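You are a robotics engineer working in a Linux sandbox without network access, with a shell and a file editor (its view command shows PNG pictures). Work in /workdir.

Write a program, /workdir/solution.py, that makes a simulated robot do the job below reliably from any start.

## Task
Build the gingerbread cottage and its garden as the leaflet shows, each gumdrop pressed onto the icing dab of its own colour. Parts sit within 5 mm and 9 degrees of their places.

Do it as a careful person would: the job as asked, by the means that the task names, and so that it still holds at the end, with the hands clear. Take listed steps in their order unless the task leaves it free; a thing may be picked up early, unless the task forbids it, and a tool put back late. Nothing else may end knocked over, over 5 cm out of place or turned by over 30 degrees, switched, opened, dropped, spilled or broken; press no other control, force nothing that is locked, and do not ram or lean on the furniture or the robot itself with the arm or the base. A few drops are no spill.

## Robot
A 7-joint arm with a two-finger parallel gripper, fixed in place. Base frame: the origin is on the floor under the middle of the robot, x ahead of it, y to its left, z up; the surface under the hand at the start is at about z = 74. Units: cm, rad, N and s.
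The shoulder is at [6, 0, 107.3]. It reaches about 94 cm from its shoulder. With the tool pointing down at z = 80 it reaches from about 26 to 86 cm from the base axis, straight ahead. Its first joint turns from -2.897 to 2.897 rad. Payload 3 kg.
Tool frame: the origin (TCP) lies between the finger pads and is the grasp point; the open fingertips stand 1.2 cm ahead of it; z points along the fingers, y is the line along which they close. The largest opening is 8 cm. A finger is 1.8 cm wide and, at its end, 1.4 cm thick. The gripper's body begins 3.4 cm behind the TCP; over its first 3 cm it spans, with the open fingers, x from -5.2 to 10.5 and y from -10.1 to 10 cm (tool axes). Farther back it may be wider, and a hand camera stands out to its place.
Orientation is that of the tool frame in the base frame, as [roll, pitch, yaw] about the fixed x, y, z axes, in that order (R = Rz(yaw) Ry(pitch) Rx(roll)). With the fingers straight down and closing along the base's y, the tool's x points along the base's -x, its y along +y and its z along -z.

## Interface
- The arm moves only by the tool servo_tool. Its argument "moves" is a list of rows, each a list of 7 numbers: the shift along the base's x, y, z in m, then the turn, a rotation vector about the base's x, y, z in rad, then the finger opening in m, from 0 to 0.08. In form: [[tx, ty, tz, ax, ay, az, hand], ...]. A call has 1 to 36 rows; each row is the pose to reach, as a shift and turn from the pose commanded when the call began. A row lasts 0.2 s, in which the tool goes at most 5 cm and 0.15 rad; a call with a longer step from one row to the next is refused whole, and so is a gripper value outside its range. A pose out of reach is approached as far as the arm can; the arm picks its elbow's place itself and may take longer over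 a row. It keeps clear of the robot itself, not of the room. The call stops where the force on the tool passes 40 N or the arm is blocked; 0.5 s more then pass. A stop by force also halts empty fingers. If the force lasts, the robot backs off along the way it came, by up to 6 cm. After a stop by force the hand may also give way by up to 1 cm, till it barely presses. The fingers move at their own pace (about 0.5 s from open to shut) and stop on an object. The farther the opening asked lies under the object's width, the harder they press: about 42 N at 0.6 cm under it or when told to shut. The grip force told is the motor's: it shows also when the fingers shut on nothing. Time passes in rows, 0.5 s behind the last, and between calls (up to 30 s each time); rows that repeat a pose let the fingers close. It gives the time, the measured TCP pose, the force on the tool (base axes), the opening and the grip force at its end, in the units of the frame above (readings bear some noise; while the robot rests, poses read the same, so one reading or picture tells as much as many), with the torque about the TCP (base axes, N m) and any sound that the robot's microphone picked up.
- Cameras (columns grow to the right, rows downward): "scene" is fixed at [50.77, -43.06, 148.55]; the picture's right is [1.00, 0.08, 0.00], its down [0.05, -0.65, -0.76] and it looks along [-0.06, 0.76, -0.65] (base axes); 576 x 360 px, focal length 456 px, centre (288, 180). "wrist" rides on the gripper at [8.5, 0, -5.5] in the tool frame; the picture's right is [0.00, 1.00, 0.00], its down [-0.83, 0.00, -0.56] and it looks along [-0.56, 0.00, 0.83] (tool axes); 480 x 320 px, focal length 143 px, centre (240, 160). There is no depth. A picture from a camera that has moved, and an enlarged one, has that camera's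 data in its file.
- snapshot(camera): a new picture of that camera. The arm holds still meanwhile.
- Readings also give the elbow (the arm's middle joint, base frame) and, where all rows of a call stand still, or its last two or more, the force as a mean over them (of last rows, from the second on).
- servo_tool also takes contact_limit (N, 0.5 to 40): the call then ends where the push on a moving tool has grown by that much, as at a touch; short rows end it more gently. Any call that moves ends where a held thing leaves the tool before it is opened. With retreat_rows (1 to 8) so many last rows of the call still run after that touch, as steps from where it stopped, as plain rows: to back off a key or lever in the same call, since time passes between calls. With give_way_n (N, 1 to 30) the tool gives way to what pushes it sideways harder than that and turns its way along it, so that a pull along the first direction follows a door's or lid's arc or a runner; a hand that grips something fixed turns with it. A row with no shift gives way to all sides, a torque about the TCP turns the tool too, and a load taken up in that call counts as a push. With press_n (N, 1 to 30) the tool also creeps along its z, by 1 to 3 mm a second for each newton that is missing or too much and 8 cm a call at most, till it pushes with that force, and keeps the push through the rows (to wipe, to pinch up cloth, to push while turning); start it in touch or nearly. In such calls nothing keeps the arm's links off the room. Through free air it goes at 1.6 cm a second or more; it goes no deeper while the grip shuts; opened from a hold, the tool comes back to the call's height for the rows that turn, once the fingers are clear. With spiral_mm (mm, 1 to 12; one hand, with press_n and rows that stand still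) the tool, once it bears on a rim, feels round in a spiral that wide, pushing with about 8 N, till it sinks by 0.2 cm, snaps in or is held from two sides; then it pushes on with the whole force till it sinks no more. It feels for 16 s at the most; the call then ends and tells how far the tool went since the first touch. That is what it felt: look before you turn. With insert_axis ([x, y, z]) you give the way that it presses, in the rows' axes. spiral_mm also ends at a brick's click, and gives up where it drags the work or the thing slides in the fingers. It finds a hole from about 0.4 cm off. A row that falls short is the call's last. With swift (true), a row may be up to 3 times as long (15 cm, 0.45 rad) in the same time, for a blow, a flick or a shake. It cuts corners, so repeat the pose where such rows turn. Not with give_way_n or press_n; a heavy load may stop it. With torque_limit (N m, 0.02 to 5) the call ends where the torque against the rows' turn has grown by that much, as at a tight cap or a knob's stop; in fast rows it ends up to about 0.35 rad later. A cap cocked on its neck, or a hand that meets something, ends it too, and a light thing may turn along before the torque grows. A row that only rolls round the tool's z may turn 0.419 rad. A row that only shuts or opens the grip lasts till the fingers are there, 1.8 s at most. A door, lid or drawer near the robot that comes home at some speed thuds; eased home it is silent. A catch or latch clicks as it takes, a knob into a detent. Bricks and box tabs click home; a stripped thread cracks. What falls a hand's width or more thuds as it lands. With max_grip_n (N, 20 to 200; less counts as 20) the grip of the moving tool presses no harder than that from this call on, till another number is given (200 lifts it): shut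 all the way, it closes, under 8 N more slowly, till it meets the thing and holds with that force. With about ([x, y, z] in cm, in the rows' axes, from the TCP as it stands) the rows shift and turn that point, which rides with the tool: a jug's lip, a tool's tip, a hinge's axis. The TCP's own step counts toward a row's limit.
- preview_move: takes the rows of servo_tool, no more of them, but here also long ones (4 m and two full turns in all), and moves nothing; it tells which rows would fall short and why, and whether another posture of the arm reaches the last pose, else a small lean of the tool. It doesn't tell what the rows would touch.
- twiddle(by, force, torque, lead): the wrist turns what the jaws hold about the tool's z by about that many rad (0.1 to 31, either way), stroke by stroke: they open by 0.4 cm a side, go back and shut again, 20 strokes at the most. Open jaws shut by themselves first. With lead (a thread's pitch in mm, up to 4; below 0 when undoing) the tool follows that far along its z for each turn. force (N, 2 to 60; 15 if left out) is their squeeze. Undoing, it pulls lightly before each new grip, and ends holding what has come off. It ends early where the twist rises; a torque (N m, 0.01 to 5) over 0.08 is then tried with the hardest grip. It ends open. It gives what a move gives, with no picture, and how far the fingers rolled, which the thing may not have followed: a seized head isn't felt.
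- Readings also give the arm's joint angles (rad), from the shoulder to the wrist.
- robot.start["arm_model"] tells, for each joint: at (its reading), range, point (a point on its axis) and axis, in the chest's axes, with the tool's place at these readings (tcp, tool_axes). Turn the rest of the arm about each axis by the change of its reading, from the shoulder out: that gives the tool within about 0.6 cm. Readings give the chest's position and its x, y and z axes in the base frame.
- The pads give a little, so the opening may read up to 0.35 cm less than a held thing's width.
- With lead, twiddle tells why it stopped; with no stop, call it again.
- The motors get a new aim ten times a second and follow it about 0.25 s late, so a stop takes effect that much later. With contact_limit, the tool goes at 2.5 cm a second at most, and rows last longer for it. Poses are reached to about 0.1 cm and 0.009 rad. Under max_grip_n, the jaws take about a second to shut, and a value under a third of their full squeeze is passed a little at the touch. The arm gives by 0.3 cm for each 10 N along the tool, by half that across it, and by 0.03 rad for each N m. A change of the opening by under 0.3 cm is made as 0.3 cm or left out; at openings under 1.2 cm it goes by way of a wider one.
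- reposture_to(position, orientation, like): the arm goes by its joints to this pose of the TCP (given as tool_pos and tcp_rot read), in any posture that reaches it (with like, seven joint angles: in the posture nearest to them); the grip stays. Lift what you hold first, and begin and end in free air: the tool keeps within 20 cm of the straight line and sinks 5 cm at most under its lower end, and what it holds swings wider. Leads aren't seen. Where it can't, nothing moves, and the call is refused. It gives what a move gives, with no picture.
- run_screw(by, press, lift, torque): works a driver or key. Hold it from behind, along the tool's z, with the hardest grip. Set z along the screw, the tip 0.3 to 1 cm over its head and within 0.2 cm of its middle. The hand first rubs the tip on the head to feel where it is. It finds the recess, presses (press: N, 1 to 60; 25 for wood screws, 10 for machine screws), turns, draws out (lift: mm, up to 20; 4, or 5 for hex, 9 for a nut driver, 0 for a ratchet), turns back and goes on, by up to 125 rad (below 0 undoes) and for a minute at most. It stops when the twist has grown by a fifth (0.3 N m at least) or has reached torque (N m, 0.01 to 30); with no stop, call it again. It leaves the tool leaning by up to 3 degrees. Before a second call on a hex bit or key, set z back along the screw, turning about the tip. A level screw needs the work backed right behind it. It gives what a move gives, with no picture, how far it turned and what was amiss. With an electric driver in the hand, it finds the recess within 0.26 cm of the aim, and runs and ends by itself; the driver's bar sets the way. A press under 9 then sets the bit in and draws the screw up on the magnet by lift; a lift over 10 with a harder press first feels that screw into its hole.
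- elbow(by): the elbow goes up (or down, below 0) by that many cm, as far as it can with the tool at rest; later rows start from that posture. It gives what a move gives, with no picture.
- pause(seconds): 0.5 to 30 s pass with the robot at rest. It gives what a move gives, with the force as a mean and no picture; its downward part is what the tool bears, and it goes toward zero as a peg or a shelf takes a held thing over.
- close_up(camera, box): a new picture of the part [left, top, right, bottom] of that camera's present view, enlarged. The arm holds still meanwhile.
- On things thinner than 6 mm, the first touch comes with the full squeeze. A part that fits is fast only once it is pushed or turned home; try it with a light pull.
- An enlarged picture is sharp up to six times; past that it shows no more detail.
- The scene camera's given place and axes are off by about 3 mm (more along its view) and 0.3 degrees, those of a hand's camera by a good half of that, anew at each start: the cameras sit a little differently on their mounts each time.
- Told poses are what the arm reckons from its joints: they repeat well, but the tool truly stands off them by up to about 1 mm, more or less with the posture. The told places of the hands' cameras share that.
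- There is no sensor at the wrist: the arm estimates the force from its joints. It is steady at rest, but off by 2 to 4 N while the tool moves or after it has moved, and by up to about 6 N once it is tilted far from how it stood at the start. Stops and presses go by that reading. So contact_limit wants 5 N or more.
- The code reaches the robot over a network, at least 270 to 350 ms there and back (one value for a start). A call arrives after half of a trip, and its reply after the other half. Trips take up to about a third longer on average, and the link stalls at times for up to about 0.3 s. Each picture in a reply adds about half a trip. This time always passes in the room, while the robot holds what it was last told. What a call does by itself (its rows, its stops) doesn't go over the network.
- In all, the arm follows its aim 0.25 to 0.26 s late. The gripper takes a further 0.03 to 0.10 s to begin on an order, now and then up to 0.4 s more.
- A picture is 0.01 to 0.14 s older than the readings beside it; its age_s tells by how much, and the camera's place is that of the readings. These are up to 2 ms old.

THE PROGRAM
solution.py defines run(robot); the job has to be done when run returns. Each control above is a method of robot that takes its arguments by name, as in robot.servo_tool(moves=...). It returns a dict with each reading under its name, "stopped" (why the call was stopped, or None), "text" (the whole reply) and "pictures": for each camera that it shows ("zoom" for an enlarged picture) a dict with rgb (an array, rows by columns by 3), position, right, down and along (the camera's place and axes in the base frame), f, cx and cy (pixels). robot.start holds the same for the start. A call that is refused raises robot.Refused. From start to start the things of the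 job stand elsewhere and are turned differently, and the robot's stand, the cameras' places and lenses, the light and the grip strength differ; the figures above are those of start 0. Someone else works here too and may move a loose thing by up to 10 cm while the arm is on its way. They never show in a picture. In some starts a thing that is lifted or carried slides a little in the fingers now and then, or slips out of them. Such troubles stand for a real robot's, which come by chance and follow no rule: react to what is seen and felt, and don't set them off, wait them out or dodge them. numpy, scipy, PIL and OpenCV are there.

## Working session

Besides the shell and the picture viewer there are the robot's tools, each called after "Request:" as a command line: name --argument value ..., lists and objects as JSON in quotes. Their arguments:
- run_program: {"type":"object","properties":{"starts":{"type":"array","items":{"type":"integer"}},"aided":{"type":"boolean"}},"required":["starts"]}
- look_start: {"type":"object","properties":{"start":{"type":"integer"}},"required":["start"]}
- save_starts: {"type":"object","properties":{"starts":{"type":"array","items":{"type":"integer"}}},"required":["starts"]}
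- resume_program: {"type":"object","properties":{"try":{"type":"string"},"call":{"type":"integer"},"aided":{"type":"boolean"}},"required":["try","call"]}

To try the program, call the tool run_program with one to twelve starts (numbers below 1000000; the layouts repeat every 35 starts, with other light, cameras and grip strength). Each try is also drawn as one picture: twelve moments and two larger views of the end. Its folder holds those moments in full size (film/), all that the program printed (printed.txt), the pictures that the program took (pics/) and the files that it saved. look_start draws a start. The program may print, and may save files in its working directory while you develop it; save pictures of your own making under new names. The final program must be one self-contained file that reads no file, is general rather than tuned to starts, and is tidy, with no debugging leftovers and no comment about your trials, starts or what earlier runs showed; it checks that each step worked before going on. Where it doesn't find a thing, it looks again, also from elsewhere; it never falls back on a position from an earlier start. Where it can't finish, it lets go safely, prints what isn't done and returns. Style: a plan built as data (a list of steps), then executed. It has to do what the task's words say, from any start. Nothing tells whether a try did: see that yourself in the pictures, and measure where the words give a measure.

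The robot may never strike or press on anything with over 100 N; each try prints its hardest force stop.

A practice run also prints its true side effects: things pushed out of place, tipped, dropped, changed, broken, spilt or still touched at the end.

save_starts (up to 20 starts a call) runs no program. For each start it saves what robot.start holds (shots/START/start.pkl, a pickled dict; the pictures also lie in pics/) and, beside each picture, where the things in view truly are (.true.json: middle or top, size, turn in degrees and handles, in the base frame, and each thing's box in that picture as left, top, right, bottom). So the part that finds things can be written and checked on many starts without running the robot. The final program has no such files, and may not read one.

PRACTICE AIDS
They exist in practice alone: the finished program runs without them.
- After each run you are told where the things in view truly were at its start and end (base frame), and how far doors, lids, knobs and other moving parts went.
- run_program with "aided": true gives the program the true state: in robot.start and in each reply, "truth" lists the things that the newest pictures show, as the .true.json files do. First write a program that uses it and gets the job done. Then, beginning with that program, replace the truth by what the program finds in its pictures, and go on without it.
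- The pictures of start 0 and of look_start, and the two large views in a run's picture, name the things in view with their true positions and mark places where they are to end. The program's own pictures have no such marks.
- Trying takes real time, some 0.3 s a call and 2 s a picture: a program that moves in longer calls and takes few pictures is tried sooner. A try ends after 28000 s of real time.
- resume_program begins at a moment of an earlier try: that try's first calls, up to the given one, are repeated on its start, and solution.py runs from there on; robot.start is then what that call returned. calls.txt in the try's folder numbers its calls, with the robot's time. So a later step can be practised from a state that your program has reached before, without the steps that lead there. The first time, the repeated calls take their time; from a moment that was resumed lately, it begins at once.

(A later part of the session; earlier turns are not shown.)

View /workdir/pics/m.png

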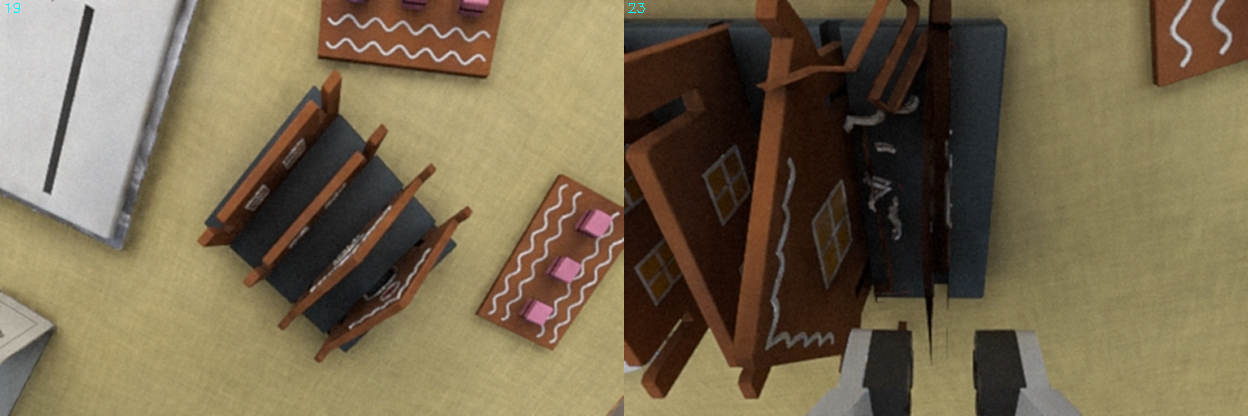

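```bash
cd /workdir && wc -l src/*.py dev/main.py && cat mk.sh && cat src/a_core.py src/b_shapes.py
```

```text
  215 src/a_core.py
  177 src/b_shapes.py
  249 src/c_view.py
  240 src/d_scene.py
   88 src/e_plan.py
  279 src/f_build.py
   50 dev/main.py
 1298 total
#!/bin/sh
cd /workdir; cat src/*.py dev/main.py $1 > solution.py; python3 -m py_compile solution.py && python3 -m pyflakes solution.py 2>/dev/null; true
import itertools
from collections import namedtuple

import cv2
import numpy as np
from scipy import ndimage
from scipy.spatial.transform import Rotation

TABLE = 74.0
UP = np.array([0.0, 0.0, 1.0])


class Trouble(Exception):
    """Something didn't go as it should."""


# ------------------------------------------------------------------ poses (4 x 4, cm)

def pose(at=(0, 0, 0), turn=(0, 0, 0)):
    T = np.eye(4)
    T[:3, :3] = cv2.Rodrigues(np.array(turn, float))[0]
    T[:3, 3] = at
    return T


def shift(x=0.0, y=0.0, z=0.0):
    return pose((x, y, z))


def rot(x=0.0, y=0.0, z=0.0):
    return pose(turn=(x, y, z))


def inv(T):
    U = np.eye(4)
    U[:3, :3] = T[:3, :3].T
    U[:3, 3] = -T[:3, :3].T @ T[:3, 3]
    return U


def apply(T, points):
    return np.asarray(points, float) @ T[:3, :3].T + T[:3, 3]


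def rotvec(T):
    return Rotation.from_matrix(T[:3, :3]).as_rotvec()


def yaw_of(T):
    return np.arctan2(T[1, 0], T[0, 0])


def wrap(angle):
    return (angle + np.pi) % (2 * np.pi) - np.pi


def unit(v):
    return v / np.maximum(np.linalg.norm(v, axis=-1, keepdims=True), 1e-9)


def lean(tool):
    """How far the fingers point away from straight down."""
    return np.arctan2(np.hypot(*tool[:2, 2]), -tool[2, 2])


def hand_down(heading, tilt=0.0):
    """Fingers down, the camera looking along heading; tilt swings the fingers that way."""
    return rot(z=heading) @ rot(y=np.pi - tilt)


# ------------------------------------------------------------------ the arm

class Arm:
    """Kinematics and motion. Keeps the commanded pose, from which the rows count."""

    def __init__(self, robot):
        self.robot = robot
        start, model = robot.start, robot.start["arm_model"]
        chest = shift(*start["chest position"])
        chest[:3, :3] = np.array(start["chest axes"]).T
        self.points = apply(chest, model["point"])
        self.axes = unit(np.array(model["axis"]) @ chest[:3, :3].T)
        self.zero = np.array(model["at"])
        self.limits = np.array(model["range"])
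        self.shoulder = self.points[0]
        self.read(start)
        self.home = self.tool.copy()
        self.aim = self.tool.copy()
        self.opening = 8.0
        self.heard = ""
        self.trust = 0.0

    def read(self, reply):
        self.reply = reply
        self.tool = shift(*reply["tool_pos"])
        self.tool[:3, :3] = Rotation.from_euler("xyz", reply["tcp_rot"]).as_matrix()
        self.joints = np.array(reply["joint angles"])
        self.force = np.array(reply["contact_force"])
        self.gap = reply["finger_gap"]

    def rebase(self, seen):
        """Brings the commanded pose in line with the finer pose that comes with a picture."""
        position = self.trust * self.aim[:3, 3] + (1 - self.trust) * seen[:3, 3]
        self.aim = seen.copy()
        self.aim[:3, 3] = position
        self.trust = 0.4

    def azimuth(self, point):
        return np.arctan2(point[1] - self.shoulder[1], point[0] - self.shoulder[0])

    def radius(self, point):
        return np.hypot(*(point[:2] - self.shoulder[:2]))

    def polar(self, azimuth, radius, z):
        return np.array([*(self.shoulder[:2] + radius * np.array([np.cos(azimuth), np.sin(azimuth)])), z])

    def forward(self, q):
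        """The tool's pose, the joints' points and their axes at the angles q."""
        T, points, axes = np.eye(4), [], []
        for point, axis, angle in zip(self.points, self.axes, q - self.zero):
            points.append(apply(T, point))
            axes.append(T[:3, :3] @ axis)
            step = pose(turn=axis * angle)
            step[:3, 3] = point - step[:3, :3] @ point
            T = T @ step
        return T @ self.home, np.array(points), np.array(axes)

    def solve(self, T):
        """Elbow-up joint angles for the pose T, or None if it isn't within easy reach."""
        azimuth = self.azimuth(T[:3, 3])
        middle = self.limits[6].mean()
        roll = middle + wrap(azimuth - np.arctan2(-T[0, 1], T[1, 1]) - middle)
        q = np.array([azimuth, 0.5, 0.0, 1.6, 0.0, 1.0, roll])
        low, high = self.limits[:, 0] + 0.12, self.limits[:, 1] - 0.12
        low[3] = 0.65
        for _ in range(40):
            now, points, axes = self.forward(q)
            error = np.r_[T[:3, 3] - now[:3, 3], 30 * rotvec(T @ inv(now))]
            if np.abs(error).max() < 0.05:
                q[6] = middle + wrap(q[6] - middle)
                return q if low[6] < q[6] < high[6] else None
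            J = np.c_[np.cross(axes, now[:3, 3] - points), 30 * axes].T
            step = J.T @ np.linalg.solve(J @ J.T + 2 * np.eye(6), error)
            q += step * min(1, 0.5 / np.abs(step).max())
            q[:6] = np.clip(q[:6], low[:6], high[:6])
        return None

    def line(self, start, end, step=4.0, swing=0.13):
        """Poses along the straight way from start to end."""
        way, turn = end[:3, 3] - start[:3, 3], rotvec(end @ inv(start))
        count = int(max(1, np.ceil(np.linalg.norm(way) / step), np.ceil(np.linalg.norm(turn) / swing)))
        poses = []
        for share in np.arange(1, count + 1) / count:
            T = pose(turn=turn * share) @ start
            T[:3, 3] = start[:3, 3] + way * share
            poses.append(T)
        return poses

    def arc(self, start, end, inward=0.0):
        """Poses round the shoulder from start to end, rolling the way that the last joint allows."""
        (a, lean_a, heading_a), (b, lean_b, heading_b) = (self.stance(T) for T in (start, end))
        b[0] = a[0] + wrap(b[0] - a[0])
        goal = self.solve(end)
        likely = b[0] - a[0] if goal is None else goal[0] - self.joints[0] - goal[6] + self.joints[6]
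        spin = likely + wrap(heading_b - heading_a - likely)
        length = np.linalg.norm((b - a) * [max(a[1], b[1]), 1, 1]) + 3 * inward
        turning = abs(spin) + np.linalg.norm(lean_b - lean_a) + abs(b[0] - a[0] - spin) * max(lean(start), lean(end))
        count = int(np.ceil(max(length / 3.6, turning / 0.125)))
        poses = []
        for share in [*(np.arange(count) + 0.5) / max(count, 1), 1]:
            azimuth, radius, z = a + (b - a) * share
            tip = rot(z=azimuth)[:3, :3] @ (lean_a + (lean_b - lean_a) * share)
            at = self.polar(azimuth, radius - inward * np.sin(np.pi * share), z)
            poses.append(pose(at, tip) @ hand_down(heading_a + spin * share))
        return poses

    def stance(self, T):
        """A pose as its azimuth, radius and height, the turn that tips it (in axes that turn with the azimuth), its heading."""
        tip = unit(np.cross(-UP, T[:3, 2])) * lean(T)
        azimuth = self.azimuth(T[:3, 3])
        return (np.array([azimuth, self.radius(T[:3, 3]), T[2, 3]]), rot(z=-azimuth)[:3, :3] @ tip,
                yaw_of(pose(turn=-tip) @ T) + np.pi)

    def follow(self, poses, **options):
        """Sends the poses as rows. Returns why the arm stopped, or None."""
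        poses = list(poses)
        while poses:
            rows = []
            while poses and len(rows) < 36:
                turn = rotvec(poses[0] @ inv(self.aim))
                if rows and np.linalg.norm(turn) > 2.9:
                    break
                last = poses.pop(0)
                rows.append([*(last[:3, 3] - self.aim[:3, 3]) / 100, *turn, self.opening / 100])
            self.read(self.robot.servo_tool(moves=[[float(v) for v in row] for row in rows], **options))
            self.heard += "".join(line for line in self.reply["text"].splitlines() if "heard" in line)
            astray = np.linalg.norm(self.tool[:3, 3] - last[:3, 3]) > 1.0
            if self.reply["stopped"] or astray:
                self.aim, self.trust = self.tool.copy(), 0.0
                return self.reply["stopped"] or "fell short"
            if np.abs(last - self.aim).max() > 2:
                self.trust = 0.0
            self.aim = last
        return None

    def move(self, *ends, step=4.0, **options):
        poses = [self.aim]
        for end in ends:
            poses += self.line(poses[-1], end, step)
        return self.follow(poses[1:], **options)

    def jaws(self, opening):
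        self.opening = opening
        self.follow([self.aim])
        return self.gap


# ------------------------------------------------------------------ shapes

class Prism:
    """An outline in the x-y plane of `frame`, drawn out along its z from low to high."""

    def __init__(self, colour, outline, low, high, frame=np.eye(4)):
        outline = np.array(outline, float)
        ahead = np.roll(outline, -1, 0)
        if (outline[:, 0] * ahead[:, 1] - outline[:, 1] * ahead[:, 0]).sum() < 0:
            outline = outline[::-1]
        self.colour, self.outline, self.low, self.high, self.frame = colour, outline, low, high, frame
        self.sides = np.roll(outline, -1, 0) - outline
        self.rings = apply(frame, [[[x, y, z] for x, y in outline] for z in (low, high)])

    def placed(self, T):
        return Prism(self.colour, self.outline, self.low, self.high, T @ self.frame)

    def edges(self, pitch):
        """Points along the edges, each with the edge's direction and its two faces' normals."""
        normals = unit(np.c_[self.sides[:, 1], -self.sides[:, 0], np.zeros(len(self.sides))]) @ self.frame[:3, :3].T
        axis, rows = self.frame[:3, 2], []
        for k, normal in enumerate(normals):
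            (a, b), (c, d) = self.rings[:, k], self.rings[:, (k + 1) % len(normals)]
            for start, end, other in ((a, c, -axis), (b, d, axis), (a, b, normals[k - 1])):
                length = np.linalg.norm(end - start)
                if length > 0.22:
                    count = max(1, round(length / pitch))
                    for share in (np.arange(count) + 1) / (count + 1):
                        rows.append([start + share * (end - start), (end - start) / length, normal, other])
        return np.reshape(rows, (-1, 4, 3))

    def cloud(self, pitch=0.7):
        """Points over both ends and the edges, for clearances."""
        low, high = self.outline.min(0), self.outline.max(0)
        grid = np.mgrid[low[0] + 0.2:high[0]:1.5 * pitch, low[1] + 0.2:high[1]:1.5 * pitch].reshape(2, -1).T
        grid = grid[self.contains(grid)]
        ends = [apply(self.frame, np.c_[grid, np.full(len(grid), z)]) for z in (self.low, self.high)]
        return np.concatenate([*self.rings, self.edges(pitch)[:, 0], *ends])

    def crossings(self, a, b):
        way, to = (b - a)[:, None], self.outline[None] - a[:, None]
        det = way[..., 0] * self.sides[:, 1] - way[..., 1] * self.sides[:, 0] + 1e-12
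        t = (to[..., 0] * self.sides[:, 1] - to[..., 1] * self.sides[:, 0]) / det
        s = (to[..., 0] * way[..., 1] - to[..., 1] * way[..., 0]) / det
        return ((t >= 0) & (t < 1) & (s >= 0) & (s < 1)).sum(1)

    def contains(self, points):
        return self.crossings(points, points + [313.7, 171.3]) % 2 == 1

    def hides(self, eye, points):
        """Which of the points can't be seen from eye because of this prism."""
        back = inv(self.frame)
        eye, way = apply(back, eye), apply(back, points) - apply(back, eye)
        ends = (np.array([[self.low], [self.high]]) - eye[2]) / (way[:, 2] + 1e-12)
        near, far = np.maximum(ends.min(0), 0), np.minimum(ends.max(0), 1)
        a, b = (eye[:2] + way[:, :2] * np.clip(t, 0, 1)[:, None] for t in (near, far))
        return (near < far) & ((self.crossings(a, b) > 0) | self.contains(a))


class Shape:
    """Prisms, the first one lowest, and marks: points on edges that show in a picture."""

    def __init__(self, prisms, marks=None, pitch=0.3):
        self.prisms = prisms
        marks = marks or [(prism.colour, prism.edges(pitch)) for prism in prisms]
        self.marks = np.concatenate([rows for _, rows in marks])
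        self.colours = np.concatenate([[colour] * len(rows) for colour, rows in marks])
        self.cloud = np.concatenate([prism.cloud() for prism in prisms])
        self.low, self.high = self.cloud.min(0), self.cloud.max(0)
        self.middle = (self.low + self.high) / 2

    def placed(self, T):
        return [prism.placed(T) for prism in self.prisms]


def rectangle(x0, x1, y0, y1):
    return [(x0, y0), (x1, y0), (x1, y1), (x0, y1)]


def block(colour, x0, x1, y0, y1, z0, z1):
    return Prism(colour, rectangle(x0, x1, y0, y1), z0, z1)


def circle(radius, x=0.0, y=0.0, count=16):
    angles = np.arange(count) * 2 * np.pi / count
    return np.c_[x + radius * np.cos(angles), y + radius * np.sin(angles)]


def plate(colour, half):
    """An upright biscuit, given by the right half of its outline, with its foot's middle at the origin."""
    outline = half + [(-x, z) for x, z in half[::-1] if x]
    return Shape([Prism(colour, outline, -0.3, 0.3, rot(x=np.pi / 2))], pitch=0.2)


def notch(x, mouth, floor):
    lip = mouth + np.sign(floor - mouth) * 0.28
    return [(x - 0.53, mouth), (x - 0.34, lip), (x - 0.34, floor), (x + 0.34, floor), (x + 0.34, lip), (x + 0.53, mouth)]


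def gumdrop(colour):
    """A stack of discs; its marks lie on the smooth skin, with normals a little to either side."""
    profile = np.array([(1.02, 0), (1.01, 0.4), (1.0, 0.8), (0.98, 1.25), (0.88, 1.54), (0.7, 1.78), (0.37, 1.92), (0, 1.95)])
    discs = [Prism(colour, circle(r1), z0, z1) for (_, z0), (r1, z1) in zip(profile[:-2], profile[1:])]
    rows = []
    for k, (radius, z) in enumerate(profile[:-1]):
        below = np.array([0, -1.0]) if k == 0 else unit((profile[k] - profile[k - 1])[::-1] * [1, -1])
        above = unit((profile[k + 1] - profile[k])[::-1] * [1, -1])
        for angle in np.arange(32) * np.pi / 16:
            turn, side = rot(z=angle)[:3, :3], np.pi / 32
            rows.append(np.array([[radius, 0, z], [0, 1, 0], [below[0], 0, below[1]], [above[0], 0, above[1]]]) @ turn.T)
            middle, along = (profile[k] + profile[k + 1]) / 2, unit(profile[k + 1] - profile[k])
            rows.append(np.array([[middle[0], 0, middle[1]], [along[0], 0, along[1]],
                                  [above[0], -side, above[1]], [above[0], side, above[1]]]) @ turn.T)
    return Shape(discs, [(colour, np.array(rows))])


def rim(prism, pitch, side):
    """Marks round the prism's top that count as an outline from anywhere above; side is -1 round a hole."""
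    rows = prism.edges(pitch)
    rows = rows[rows[:, 3, 2] > 0.5]
    rows[:, 2] = 0.01 * side * rows[:, 2] - UP
    return rows


def board():
    """The cake board, with the middle of its iced top at the origin."""
    slots = [block("dark", x - a, x + a, y - b, y + b, -0.01, 0) for x, y, a, b in SLOTS]
    dabs = [Prism(colour, circle(1.21, x, y, 24), 0, 0.2) for colour, (x, y) in DABS.items()]
    marks = [("white", rim(slot, 0.3, -1)) for slot in slots] + [(dab.colour, dab.edges(0.4)) for dab in dabs]
    marks.append(("foil", rim(block("foil", -14.48, 14.48, -11.98, 11.98, -1.21, -1.2), 1.2, 1)))
    return Shape([block("white", -14, 14, -11.5, 11.5, -2, -0.01)] + slots + dabs, marks)


SLOTS = [(-8.7, 3.5, 0.33, 6.46), (-0.3, 3.5, 0.33, 6.46), (-6.1, -3.4, 0.33, 1.26),
         (9.0, 5.5, 1.46, 0.33), (-10.0, -9.5, 3.06, 0.33), (1.2, -9.5, 3.06, 0.33)]
DABS = {"red": (2.5, -5.2), "yellow": (7.0, -3.0), "green": (7.5, -8.0), "purple": (11.6, -5.2)}
GABLE = notch(4.2, 0, 3.1) + [(5.8, 0), (5.8, 2.8), (6.67, 3.35), (7.78, 4.62), (7.22, 5.1), (6.56, 4.48), (0.2, 9.8)]
BOUGHS = [(1.4, 1.2), (3.2, 1.2), (1.8, 3.4), (2.6, 3.4), (1.35, 5.4), (1.9, 5.4)]
SHAPES = {
    "board": board(),
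    "wall": plate("biscuit", [(6.4, 0), (6.4, 6.9)] + notch(4.8, 6.9, 3.9)[::-1]),
    "window gable": plate("biscuit", GABLE),
    "doorway gable": plate("biscuit", [(0, 4.3), (0.92, 3.92), (1.3, 3.0), (1.3, 0)] + GABLE),
    "door": plate("red", [(1.2, 0), (1.2, 3.9), (1.11, 4.36), (0.85, 4.75), (0.46, 5.01), (0, 5.1)]),
    "forked tree": plate("fir", [(1.4, 0)] + [(x, z + 1) for x, z in BOUGHS] + [(0.95, 8)] + notch(0, 8, 4.4)[:2:-1]),
    "pointed tree": plate("fir", notch(0, 0, 3.6)[3:] + [(1.4, 0)] + BOUGHS + [(0, 8.6)]),
    "fence": plate("biscuit", [(3, 0), (3, 3.4), (2.25, 4.2), (1.5, 3.4), (0.75, 4.2), (0, 3.4)]),
    "roof": Shape([block("biscuit", -4.15, 4.15, -6.4, 6.4, 0, 0.6)]
                  + [block("pink", -0.83, 0.83, y - 0.83, y + 0.83, 0.6, 2.0) for y in (-4, 0, 4)]),
    "wafer": Shape([Prism("wafer", circle(0.7), -6, 6, shift(z=0.7) @ rot(y=np.pi / 2))]),
    "big rack": Shape([block("dark", -6.45, 6.45, -8.0, 8.0, 0, 2.0)]),
    "small rack": Shape([block("dark", -3.7, 3.7, -8.9, 8.9, 0, 2.0)]),
    "leaflet": Shape([Prism("paper", rectangle(-21, 21, 0, 29.7), -0.3, 0, rot(x=1.09))], pitch=1.0),
    **{colour + " gumdrop": gumdrop(colour) for colour in DABS},
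}
RACKS = {
    "big rack": [("wall", -5.7), ("wall", -1.9), ("window gable", 1.9), ("doorway gable", 5.7)],
    "small rack": [("forked tree", -7.2), ("pointed tree", -3.6), ("door", 0), ("fence", 3.6), ("fence", 7.2)],
}


def hand_boxes(gap):
    """The hand as boxes (x0, x1, y0, y1, z0, z1) in the tool's frame: fingers first."""
    finger = [(0.9, 0, 1.4, -0.7, 1.2), (1.0, 0.7, 1.8, -1.3, -0.7), (1.0, 1.0, 2.2, -1.9, -1.3), (1.1, 1.1, 2.6, -3.4, -1.9)]
    boxes = [(-x, x, *sorted((side * (gap / 2 + a), side * (gap / 2 + b))), z0, z1)
             for x, a, b, z0, z1 in finger for side in (-1, 1)]
    return np.array(boxes + [(-2.0, 2.0, -10.1, 10.1, -6.0, -3.4), (-3.0, 3.0, -10.3, 10.3, -11, -6.0),
                             (-5.3, -2.0, -2.5, 2.5, -7.0, -3.4), (6.8, 10.7, -1.6, 1.6, -9.5, -4.6),
                             (2.0, 7.0, -1.0, 1.0, -9.5, -6.5), (-6.0, 6.0, -6.0, 6.0, -28, -10.5)])


def pads(gap):
    """The two dark finger pads in the tool's frame."""
    outline = [(-0.9, -0.6), (0.9, -0.6), (0.9, 0.88), (0.58, 1.2), (-0.58, 1.2), (-0.9, 0.88)]
    return Shape([Prism("dark", outline, low, low + 0.95, rot(x=np.pi / 2)) for low in (gap / 2, -gap / 2 - 0.95)], pitch=0.15)
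```

```bash
cd /workdir && cat src/c_view.py
```

```text
# ------------------------------------------------------------------ pictures

# log(red / green), log(blue / green), their spread, least and most brightness, all against the board's white
COLOURS = {
    "table": (0.07, -0.34, 0.06, 0.3, 2), "tray": (-0.42, 0.24, 0.2, 0.2, 2), "white": (0, 0, 0.06, 0.55, 2),
    "paper": (0.02, -0.09, 0.06, 0.45, 2), "dark": (-0.09, 0.05, 0.14, 0, 0.38), "biscuit": (0.48, -0.47, 0.11, 0.12, 2),
    "pink": (0.45, 0.19, 0.11, 0.3, 2), "wafer": (0.24, -0.5, 0.06, 0.3, 2), "fir": (-0.5, -0.48, 0.15, 0.08, 2),
    "red": (1.1, 0.0, 0.25, 0.2, 2), "yellow": (0.18, -1.25, 0.25, 0.3, 2), "green": (-0.75, -0.64, 0.2, 0.2, 2),
    "purple": (0.53, 0.68, 0.2, 0.15, 2), "foil": (0, 0.04, 0.06, 0.3, 2),
}
MOUNT = shift(8.5, 0, -5.56) @ rot(y=-0.597) @ rot(z=np.pi / 2)


def strangeness(rgb, colour):
    """How many spreads the white-balanced pixels lie from the colour."""
    red, blue, spread, least, most = COLOURS[colour]
    logs = np.log(rgb + 0.01)
    bright = rgb.max(-1)
    hue = np.hypot(logs[..., 0] - logs[..., 1] - red, (logs[..., 2] - logs[..., 1] - blue) / 1.3) / spread
    return np.hypot(hue, np.maximum(np.maximum(least - bright, bright - most), 0) / 0.06)


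def likeness(rgb, colour):
    return 1 / (1 + (strangeness(rgb, colour) / 1.7) ** 4)


class View:
    """One picture of the wrist camera, white-balanced, with the camera's corrected pose."""

    def __init__(self, picture, white, amend, gap):
        self.told = shift(*picture["position"])
        axes = np.array([picture[key] for key in ("right", "down", "along")]).T
        self.told[:3, :3] = Rotation.from_matrix(axes).as_matrix()
        self.f, self.centre = picture["f"], np.array([picture["cx"], picture["cy"]]) - 0.5
        self.rgb = (np.asarray(picture["rgb"]) / white).astype(np.float32)
        self.T = self.told @ amend
        self.tool = self.told @ inv(MOUNT)
        boxes = hand_boxes(gap)[:9] + [-0.15, 0.15, -0.05, 0.05, -0.1, 0.15]
        self.hand = [block("white", *box).placed(self.tool) for box in boxes]

    @property
    def eye(self):
        return self.T[:3, 3]

    def project(self, points):
        local = apply(inv(self.T), points)
        return self.centre + self.f * local[..., :2] / np.maximum(local[..., 2:], 0.05)

    def sample(self, pixels):
        pixels = pixels.astype(np.float32)
        return cv2.remap(self.rgb, pixels[..., 0], pixels[..., 1], cv2.INTER_LINEAR, borderValue=(1, 0, 1))

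    def shows(self, points, blockers=(), border=5):
        pixels = self.project(points)
        seen = ((pixels > border) & (pixels < np.array(self.rgb.shape[1::-1]) - border)).all(1)
        for prism in [*blockers, *self.hand]:
            seen[seen] = ~prism.hides(self.eye, points[seen])
        return seen

    def top_view(self, centre, half, scale):
        """The level plane through centre as this picture shows it: rows along y, columns along x."""
        steps = (np.arange(2 * half + 1) - half) / scale
        return self.sample(self.project(centre + np.dstack([*np.meshgrid(steps, steps), np.zeros((len(steps),) * 2)])))


def stencil(prisms, eye, centre, half, scale):
    """Which prism, counted from 1, the top view round centre would show at each pixel."""
    labels = np.zeros((2 * half + 1,) * 2, np.uint8)
    floor = prisms[0].rings[..., 2].max()
    for label, prism in enumerate(prisms, 1):
        rings = prism.rings.copy()
        if label > 1:
            rings[..., 2] = np.maximum(rings[..., 2], floor)
        flat = eye + (rings - eye) * ((centre[2] - eye[2]) / np.minimum(rings[..., 2:] - eye[2], -1))
        low, high = np.round(((flat - centre)[..., :2] * scale + half) * 16).astype(np.int32)
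        for polygon in (low, high, *np.stack([low, high, np.roll(high, -1, 0), np.roll(low, -1, 0)], 1)):
            cv2.fillPoly(labels, [polygon], label, shift=4)
    return labels


def match(view, prisms, near, radius, yaws, scale, taken):
    """The best score, and its pose, of the prisms' coloured silhouette over places round near and the yaws."""
    corners = np.concatenate([prism.rings.reshape(-1, 3) for prism in prisms])
    centre = near + UP * prisms[0].rings[..., 2].max()
    slant = np.linalg.norm((view.eye - near)[:2]) / (view.eye[2] - near[2])
    size = 1.25 * np.linalg.norm(corners[:, :2], axis=1).max() + np.ptp(corners[:, 2]) * min(slant, 1.5) + 1.5
    half, span = int(size * scale), int(np.ceil(radius * scale))
    top = view.top_view(centre, half + span, scale)
    colours = np.array([""] + [prism.colour for prism in prisms])
    maps = {colour: likeness(top, colour) for colour in set(colours[1:])}
    ground = np.maximum(likeness(top, "table"), likeness(top, "tray")) - maps[colours[1]]
    steps = (np.arange(2 * span + 1) - span) / scale
    places = near[:2] + np.dstack(np.meshgrid(steps, steps))
    barred = np.zeros(places.shape[:2], bool)
    for T, extent in taken:
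        barred |= (np.abs((places - T[:2, 3]) @ rot(z=yaw_of(T))[:2, :2]) < extent).all(2)
    best = (-1.0, shift(*near))
    for yaw in yaws:
        labels = stencil([prism.placed(shift(*near) @ rot(z=yaw)) for prism in prisms], view.eye, centre, half, scale)
        away = cv2.distanceTransform((labels == 0).astype(np.uint8), cv2.DIST_L2, 3)
        ring = ((away > 0) & (away <= max(0.7 * scale, 2))).astype(np.float32)
        masks = {colour: (colours[labels] == colour).astype(np.float32) for colour in maps}
        weights = {colour: mask.sum() ** 0.3 for colour, mask in masks.items() if mask.any()}
        body = sum(cv2.matchTemplate(maps[colour], masks[colour] * (weight / masks[colour].sum()), cv2.TM_CCORR)
                   for colour, weight in weights.items()) / sum(weights.values())
        scores = body * (1 + cv2.matchTemplate(ground, ring / ring.sum(), cv2.TM_CCORR)) / 2
        scores[barred] = -1
        where = np.unravel_index(scores.argmax(), scores.shape)
        if scores[where] > best[0]:
            best = (float(scores[where]), shift(*places[where], near[2]) @ rot(z=yaw))
    return best


def search(view, prisms, near, radius, yaws, scale, taken=()):
    """Looks for a thing that stands within radius of near, but not in the `taken` rectangles (pose, half size)."""
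    score, T = match(view, prisms, near, radius, yaws, scale, taken)
    if np.linalg.norm(T[:3, 3] - near) > 3:
        score, T = match(view, prisms, T[:3, 3], 4, yaws, scale, taken)
    fine = yaw_of(T) + np.arange(-3, 4) * 0.035 if len(yaws) > 1 else yaws
    return match(view, prisms, T[:3, 3], 1.2, fine, 2 * scale, taken)


def trace(view, shape, T, reach, blockers):
    """For the marks in view: their points, their normals in the picture and up to three edges found along those."""
    points, along, first, second = (shape.marks @ T[:3, :3].T).transpose(1, 0, 2)
    points = points + T[:3, 3]
    sight = unit(view.eye - points)
    facing = np.sort([(first * sight).sum(1), (second * sight).sum(1)], 0)
    outline = facing[0] <= 0
    crease = (facing[0] > 0.2) & ((first * second).sum(1) < 0.6)
    keep = (facing[1] > 0) & (outline | crease) & (np.abs((along * sight).sum(1)) < 0.995)
    outward = unit(first + second)
    keep[keep] = view.shows((points + 0.1 * outward + 0.05 * sight)[keep], [*shape.placed(T), *blockers])
    for prism in blockers:
        alike = keep & outline & (shape.colours == prism.colour)
        if alike.any():
            keep[alike] = ~prism.hides(view.eye, (points + 0.06 * outward - 25 * sight)[alike])
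    if not keep.any():
        return None
    points, along, outward, outline, colours = (a[keep] for a in (points, along, outward, outline, shape.colours))
    pixels = view.project(points)
    tangent = unit(view.project(points + 0.01 * along) - pixels)
    normal = tangent[:, ::-1] * [1, -1]
    normal *= np.sign(((view.project(points + 0.01 * outward) - pixels) * normal).sum(1))[:, None]
    zoom = view.f / apply(inv(view.T), points)[:, 2]
    limit = np.clip(reach * zoom, 2.0, 45)
    steps = np.arange(-np.ceil(limit.max()) - 4, np.ceil(limit.max()) + 4.1, 0.5)
    lines = pixels[:, None] + steps[:, None] * normal[:, None]
    profile = sum(view.sample(lines + side * tangent[:, None]) for side in (-1.2, 0, 1.2)) / 3
    smooth = ndimage.gaussian_filter1d(profile, 1.5, axis=1)
    slope = np.linalg.norm(ndimage.gaussian_filter1d(profile, 1.8, axis=1, order=1), axis=2)
    strange = np.zeros_like(slope)
    for colour in set(colours):
        strange[colours == colour] = strangeness(smooth[colours == colour], colour)
    light = smooth.mean(2)
    inside, outside = np.roll(strange, 5, 1), np.roll(strange, -5, 1)
    drop = np.where((colours == "white")[:, None], (np.roll(light, 4, 1) - np.roll(light, -4, 1)) * 25, outside - inside)
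    suits = np.where(outline[:, None], np.clip(drop / 2, 0, 1), 0.5 * (outside < 2.2)) * (inside < 2.6)
    peak = (slope > np.roll(slope, 1, 1)) & (slope >= np.roll(slope, -1, 1)) & (np.abs(steps) <= limit[:, None])
    merit = peak * suits * np.clip(slope / 0.03 - 0.2, 0, 1) ** 0.5 * (1 + np.minimum(slope, 0.1) * 5) / 1.5
    rows, picks = np.arange(len(points))[:, None], np.clip(np.argsort(-merit, 1)[:, :3], 1, len(steps) - 2)
    a, b, c = (slope[rows, picks + k] for k in (-1, 0, 1))
    offsets = steps[picks] + 0.5 * np.clip(0.5 * (a - c) / (a - 2 * b + c - 1e-9), -1, 1)
    return dict(points=shape.marks[keep, 0], normal=normal, zoom=zoom, noise=np.hypot(0.35, 0.015 * zoom), outline=outline,
                merit=merit[rows, picks], found=(pixels * normal).sum(1)[:, None] + offsets)


def misfit(view, sighting, T, tolerance, swell=0.0):
    """Each mark's distance from the likeliest edge, in units of its noise, and the weight that it earns."""
    noise = sighting["noise"][:, None]
    expected = (view.project(apply(T, sighting["points"])) * sighting["normal"]).sum(1)[:, None]
    gaps = expected + swell * noise * sighting["outline"][:, None] - sighting["found"]
    weights = sighting["merit"] / (1 + (gaps / np.hypot(1.5 * noise, tolerance * sighting["zoom"][:, None])) ** 2) ** 2
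    rows, picks = np.arange(len(gaps)), weights.argmax(1)
    return (gaps / noise)[rows, picks], weights[rows, picks]


def adjust(views, shape, place, slack, reach, blockers=()):
    """Fits numbers, expected within slack of zero, so that the shape's edges meet those in the pictures.

    place(numbers, view) gives the shape's pose for a view. Blur may swell the outline a little in each picture.
    Returns the numbers and the share of the outline that was found.
    """
    count = len(slack)
    slack = np.r_[slack, np.ones(len(views))]
    numbers = np.zeros(len(slack))
    for scope in (reach, reach / 2, min(reach / 4, 0.1)):
        sightings = [(k, view, trace(view, shape, place(numbers[:count], view), scope, blockers))
                     for k, view in enumerate(views, count)]
        sightings = [entry for entry in sightings if entry[2]]
        for tolerance in scope * np.array([0.8, 0.5, 0.3, 0.15, 0.1]):
            normal, pull = np.eye(len(slack)), -numbers / slack
            for k, view, sighting in sightings:
                gaps, weights = misfit(view, sighting, place(numbers[:count], view), tolerance, numbers[k])
                tries = numbers[:count] + 1e-3 * np.r_[np.zeros((1, count)), np.diag(slack[:count])]
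                pixels = np.array([view.project(apply(place(row, view), sighting["points"])) for row in tries])
                slopes = np.zeros((len(gaps), len(slack)))
                slopes[:, :count] = (((pixels[1:] - pixels[0]) * sighting["normal"]).sum(2) * 1e3 / sighting["noise"]).T
                slopes[:, k] = sighting["outline"]
                weights = weights * min(1, 40 / len(gaps)) / (1 + (tolerance / 0.06) ** 2)
                normal += slopes.T @ (slopes * weights[:, None])
                pull -= slopes.T @ (gaps * weights)
            numbers = numbers + slack * np.linalg.solve(normal, pull)
    hits = []
    for k, view, sighting in sightings:
        gaps, weights = misfit(view, sighting, place(numbers[:count], view), 0.03, numbers[k])
        hits += list(((np.abs(gaps) < 3.5) & (weights > 0.01))[sighting["outline"]])
    return numbers[:count], sum(hits) / max(len(hits), 12)


def fit(views, shape, T, slack, reach, blockers=()):
    """The shape's pose near T; slack is how far it may be shifted along and turned about its own axes."""
    numbers, share = adjust(views, shape, lambda x, view: T @ pose(x[:3], x[3:]), slack, reach, blockers)
    return T @ pose(numbers[:3], numbers[3:]), share


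class Camera:
    """The wrist camera. Every picture also tells the arm where its commanded pose really lies."""

    def __init__(self, arm):
        self.arm = arm
        self.white = np.array([200.0, 200.0, 195.0])
        self.amend = np.eye(4)
        self.lens = View(arm.robot.start["pictures"]["wrist"], self.white, self.amend, arm.gap)

    def shoot(self, points):
        """A picture that is enlarged to just hold the points."""
        size = np.array(self.lens.rgb.shape[1::-1], float)
        self.lens.T = self.arm.aim @ MOUNT
        pixels = np.clip(self.lens.project(points), 0, size)
        half = size * np.clip(1.12 * (np.ptp(pixels, axis=0) / size).max(), 1 / 6, 1) / 2
        middle = np.clip((pixels.min(0) + pixels.max(0)) / 2, half, size - half)
        reply = self.arm.robot.close_up(camera="wrist", box=[float(v) for v in (*middle - half, *middle + half)])
        view = View(reply["pictures"]["zoom"], self.white, self.amend, self.arm.gap)
        self.arm.rebase(view.tool)
        return view

    def calibrate(self):
        """Finds how the camera sits on its mount from where it sees the finger pads."""
        gap = self.arm.jaws(3.0)
        view = self.shoot(apply(self.arm.aim, 1.2 * pads(gap).cloud))
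        view.hand = view.hand[2:]
        numbers, share = adjust([view], pads(gap), lambda x, _: view.told @ inv(pose(x[:3], x[3:])) @ inv(MOUNT),
                                [0.15] * 3 + [0.002] * 3, 0.4)
        if share > 0.5:
            self.amend = pose(numbers[:3], numbers[3:])
        return share > 0.5
```

```bash
cd /workdir && cat src/d_scene.py
```

```text
# ------------------------------------------------------------------ what is where

FULL_TURN = np.arange(45) * 2 * np.pi / 45
# how a thing is searched for: its yaws, pixels per cm, and the slack of its fit (shifts and turns, in its own axes)
SEARCH = {
    "board": (FULL_TURN, 1.6, [0.5, 0.5, 0.1, 0.002, 0.002, 0.04]),
    "rack": (FULL_TURN, 2.0, [0.5, 0.5, 0.05, 0.002, 0.002, 0.04]),
    "roof": (FULL_TURN[:23], 3.0, [0.5, 0.5, 0.1, 0.01, 0.01, 0.05]),
    "wafer": (FULL_TURN[:23], 3.5, [0.5, 0.5, 0.4, 0.001, 0.05, 0.05]),
    "gumdrop": ([0.0], 5.0, [0.5, 0.5, 0.3, 0.001, 0.001, 0.001]),
}


class Thing:
    """A thing with its pose, which rides with its carrier: the rack that it stands in, or the board."""

    def __init__(self, name, carrier=None, local=None):
        self.name, self.kind, self.shape = name, name.split()[-1], SHAPES[name]
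        self.carrier, self.local = carrier, local
        self.on_edge = any(name == part for content in RACKS.values() for part, _ in content)
        self.placed = False

    @property
    def T(self):
        if self.carrier is None:
            return self.local
        return None if self.carrier.T is None else self.carrier.T @ self.local

    @T.setter
    def T(self, T):
        self.local = T if self.carrier is None else inv(self.carrier.T) @ T

    @property
    def cloud(self):
        return apply(self.T, self.shape.cloud)


def box_round(point, half, height=0.0):
    return point + np.array(list(itertools.product((-half, half), (-half, half), (-height, height))))


def clearance(tool, boxes, cloud):
    """How far each of the boxes, given in the tool's frame, is from the cloud and the table."""
    local = apply(inv(tool), cloud)
    local = local[((local > boxes[:, 0::2].min(0) - 3) & (local < boxes[:, 1::2].max(0) + 3)).all(1), None]
    beyond = np.maximum(boxes[:, 0::2] - local, local - boxes[:, 1::2])
    distance = np.linalg.norm(np.maximum(beyond, 0), axis=2) + np.minimum(beyond.max(2), 0)
    lowest = np.minimum(boxes[:, 0::2] * tool[2, :3], boxes[:, 1::2] * tool[2, :3]).sum(1) + tool[2, 3]
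    return np.minimum(distance.min(0, initial=3.0), lowest - TABLE)


class Scene:
    """Knows the things on the table, finds them and moves the hand about between them."""

    def __init__(self, robot):
        self.arm = Arm(robot)
        self.camera = Camera(self.arm)
        self.board, self.leaflet = Thing("board"), Thing("leaflet")
        self.things = [self.board, self.leaflet]
        for name, content in RACKS.items():
            rack = Thing(name)
            self.things += [rack] + [Thing(part, rack, shift(0, y, 0.8)) for part, y in content]
        self.things += [Thing(name) for name in ("roof", "roof", "wafer", *(colour + " gumdrop" for colour in DABS))]
        self.held, self.hold = None, np.eye(4)

    def others(self, *without):
        return [thing for thing in self.things if thing.T is not None and thing is not self.held and thing not in without]

    def obstacles(self, *without):
        return np.concatenate([np.zeros((0, 3))] + [thing.cloud for thing in self.others(*without)])

    def blockers(self, thing):
        """The prisms that may hide a part of the thing from the camera."""
        near = self.arm.aim[:3, 3] if thing is self.held else thing.T[:3, 3]
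        prisms = [prism for other in self.others(thing) if np.linalg.norm((other.T[:3, 3] - near)[:2]) < 28
                  for prism in other.shape.placed(other.T) if prism.high - prism.low > 0.02]
        if self.held not in (None, thing):
            prisms += self.held.shape.placed(self.arm.aim @ self.hold)
        return prisms

    def boxes(self):
        """The hand with what it holds."""
        boxes = hand_boxes(self.arm.gap)
        if self.held:
            cloud = apply(self.hold, self.held.shape.cloud)
            boxes = np.r_[boxes, [np.c_[cloud.min(0), cloud.max(0)].ravel()]]
        return boxes

    def route(self, goal):
        """Poses up, across and down to the goal, high enough to pass over everything and within reach."""
        arm, cloud, boxes, routes = self.arm, self.obstacles(), self.boxes(), []
        for rise, inward in itertools.product(np.arange(0, 27, 2), (0, 4, 9)):
            start, end = (shift(z=max(arm.aim[2, 3], goal[2, 3]) + rise - T[2, 3]) @ T for T in (arm.aim, goal))
            way = arm.arc(start, end, inward)
            if rise > 25 or all(clearance(T, boxes, cloud).min() > 2.5 for T in [start, *way]):
                routes.append(arm.line(arm.aim, start, 2.5) + [start] + way + arm.line(end, goal, 2.5))
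                if all(arm.solve(T) is not None for T in way[1:-1:2]):
                    return routes[-1]
                if len(routes) == 3:
                    break
        return routes[0]

    def travel(self, goal):
        for _ in range(2):
            stop = self.arm.follow(self.route(goal))
            if stop != "fell short":
                break
        if stop:
            raise Trouble(f"the arm was stopped on its way ({stop})")

    def viewpoints(self, point, height, slant=0.0, facing=None):
        """Poses from which the camera looks at the point, the handiest first, each from another side."""
        arm, cloud, boxes, found = self.arm, self.obstacles(), self.boxes(), []
        headings = arm.azimuth(point) + np.arange(4) * np.pi / 2 if facing is None else facing
        for heading in headings:
            for tilt, more, extra in ((-0.3, 0, 0), (-0.3, 0, 6), (0, 0.3, 0), (0.2, 0.5, 0), (-0.6, -0.3, 0), (0, 0.4, 8)):
                eye = point + (height + extra) * (UP - np.tan(slant + more) * rot(z=heading)[:3, 0])
                T = shift(*eye) @ hand_down(heading, tilt + 0.7 * slant) @ shift(*-MOUNT[:3, 3])
                q = arm.solve(T)
                if slant + more < 1 and q is not None and q[3] > 1.0 and clearance(T, boxes, cloud).min() > 2.5:
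                    found.append((abs(q[6] - arm.joints[6]) + 5 * abs(more) + 0.1 * extra, T))
                    break
        return [T for _, T in sorted(found, key=lambda pair: pair[0])]

    def spot(self, thing, view, near, radius):
        """Searches the picture for the thing, with all that it carries. Returns a score and the pose."""
        yaws, scale, _ = SEARCH[thing.kind]
        prisms = thing.shape.prisms + [prism for other in self.things if other.carrier is thing
                                       for prism in other.shape.placed(other.local)]
        taken = [(other.T, other.shape.high[:2] + min(thing.shape.high[:2]) / 2) for other in self.others(thing)
                 if other.kind in ("board", "rack") or other.name == thing.name]
        return search(view, prisms, np.r_[near[:2], TABLE + 2 * (thing is self.board)], radius, yaws, scale, taken)

    def refit(self, thing, views, reach, slack=None):
        """Fits the thing's pose to the pictures. Returns whether it is there."""
        slack = SEARCH[thing.kind][2] if slack is None else slack
        T, share = fit(views, thing.shape, thing.T, slack, reach, self.blockers(thing))
        self.note("refit", thing.name, share, (inv(thing.T) @ T)[:3, 3], rotvec(inv(thing.T) @ T))
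        if share > 0.5:
            thing.T = T
        return share > 0.5

    def sweep(self, azimuth, offsets):
        """Pictures from high up, at these angles round the shoulder."""
        for offset in offsets:
            point = self.arm.polar(azimuth + offset, 60, TABLE)
            self.travel(shift(*point + 42 * UP) @ hand_down(azimuth + offset + np.pi / 2, -0.3) @ shift(*-MOUNT[:3, 3]))
            yield self.camera.shoot(apply(shift(*point) @ rot(z=azimuth + offset), box_round(0, 1) * [32, 20, 0]))

    def survey(self):
        """Finds the board, where the fixed camera points or else anywhere in reach, and then all the rest."""
        arm, fixed = self.arm, self.arm.robot.start["pictures"]["scene"]
        focus = np.array(fixed["position"]) + np.array(fixed["along"]) * (TABLE - fixed["position"][2]) / fixed["along"][2]
        arm.move(shift(z=max(0, TABLE + 32 - arm.aim[2, 3])) @ arm.aim)
        for view in self.sweep(arm.azimuth(focus), (0, -0.4, 0.4, 0.8, -0.8, -1.2)):
            score, T = self.spot(self.board, view, view.eye, 26)
            if score > 0.33:
                self.board.T = T
                if self.refit(self.board, [view], 1.0):
                    break
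        else:
            raise Trouble("the cake board isn't in sight")
        icing = apply(self.board.T, np.mgrid[-13:13.1, -10:10.1, 0:1].reshape(3, -1).T)
        self.camera.white = self.camera.white * np.median(view.sample(view.project(icing)[None])[0], 0)
        calibrated, views = self.camera.calibrate(), []
        for view in self.sweep(arm.azimuth(self.board.T[:3, 3]), (-0.7, -0.35, 0, 0.35, 0.7)):
            views.append(view)
            calibrated = calibrated or self.camera.calibrate()
        self.find_leaflet()
        for thing in self.things[2:]:
            if thing.carrier is None:
                score, T = max((self.spot(thing, view, view.eye, 32) for view in views), key=lambda pair: pair[0])
                thing.T = T if score > 0.4 else None
                self.note("survey", thing.name, score, T[:3, 3])

    def find_leaflet(self):
        """The leaflet stands behind the board and is only in the way; its foot tells where."""
        arm, middle = self.arm, self.board.T[:3, 3]
        azimuth = arm.azimuth(middle)
        near = arm.polar(azimuth, arm.radius(middle) + 24, TABLE)
        self.travel(shift(*arm.polar(azimuth, arm.radius(middle) - 5, TABLE + 36)) @ hand_down(azimuth, -0.1))
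        view = self.camera.shoot(box_round(near, 34))
        foot = Prism("paper", rectangle(-21, 21, 0, 4), -0.3, 0, self.leaflet.shape.prisms[0].frame)
        score, T = search(view, [foot], near, 12, azimuth - np.pi / 2 + np.arange(-5, 6) * 0.14, 1.5)
        self.note("leaflet", score, T[:3, 3], self.camera.white, self.camera.amend[:3, 3])
        if score > 0.25:
            self.leaflet.T = T
            self.refit(self.leaflet, [view], 2.0, [2, 2, 0.05, 0.003, 0.003, 0.1])

    def locate(self, thing):
        """Finds a thing on the table afresh: where it last was, from two sides, then all over. Returns the picture."""
        for wide in (False, True):
            if wide:
                views = self.sweep(self.arm.azimuth(self.board.T[:3, 3]), (0.9, 0.55, 0.2, -0.15, -0.5, -0.85))
                score, T = max((self.spot(thing, view, view.eye, 34) for view in views), key=lambda pair: pair[0])
                thing.T = T if score > 0.3 else None
            if thing.T is None:
                continue
            near, size = thing.T[:3, 3], max(thing.shape.high[:2])
            for viewpoint in self.viewpoints(near, 22 + size)[:2]:
                self.travel(viewpoint)
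                view = self.camera.shoot(box_round(near, 8 + size / 2))
                score, T = self.spot(thing, view, near, 12)
                self.note("spot", thing.name, score, T[:3, 3] - near)
                if score > 0.4:
                    thing.T = T
                    if self.refit(thing, [view], 0.7):
                        return view
        raise Trouble(f"the {thing.name} isn't in sight")

    def examine(self, thing):
        """Measures a part that should stand in its rack or on the board, a biscuit by its face. Returns the picture."""
        middle, expected, blockers = apply(thing.T, thing.shape.middle), thing.T, self.blockers(thing)
        marks = apply(expected, thing.shape.marks[:, 0] + 0.1 * unit(thing.shape.marks[:, 2:].sum(1)))

        def hidden(T):
            return np.any([prism.hides((T @ MOUNT)[:3, 3], marks) for prism in blockers], 0).mean().round(1)

        if thing.on_edge:
            viewpoints = self.viewpoints(middle, 19, 0.65, yaw_of(expected) + np.pi / 2 + np.array([0, np.pi, 0.5, np.pi - 0.5]))
            slack, starts = [0.5, 0.1, 0.4, 0.04, 0.08, 0.03], [shift(), shift(z=1), shift(1.3), shift(-1.3)]
        else:
            viewpoints = self.viewpoints(middle, 22)
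            slack, starts = [0.6, 0.6, 0.15, 0.03, 0.05, 0.08], [shift(), shift(1.2), shift(-1.2), shift(y=1.2), shift(y=-1.2)]
        for viewpoint in sorted(viewpoints, key=hidden)[:2]:
            self.travel(viewpoint)
            view = self.camera.shoot(np.r_[thing.cloud, box_round(middle, 5, 3)])
            self.refit(thing.carrier, [view], 0.4, [0.1, 0.1, 0.05, 0.001, 0.001, 0.003])
            blockers, best = self.blockers(thing), (None, 0.6)
            for start in starts:
                best = max(best, fit([view], thing.shape, thing.T @ start, slack, 0.9, blockers), key=lambda pair: pair[1])
                if best[1] > 0.8:
                    break
            if best[0] is not None:
                self.note("examine", best[1], (inv(thing.T) @ best[0])[:3, 3], rotvec(inv(thing.T) @ best[0]))
                thing.T = best[0]
                return view
        raise Trouble(f"the {thing.name} isn't where it should be")
```

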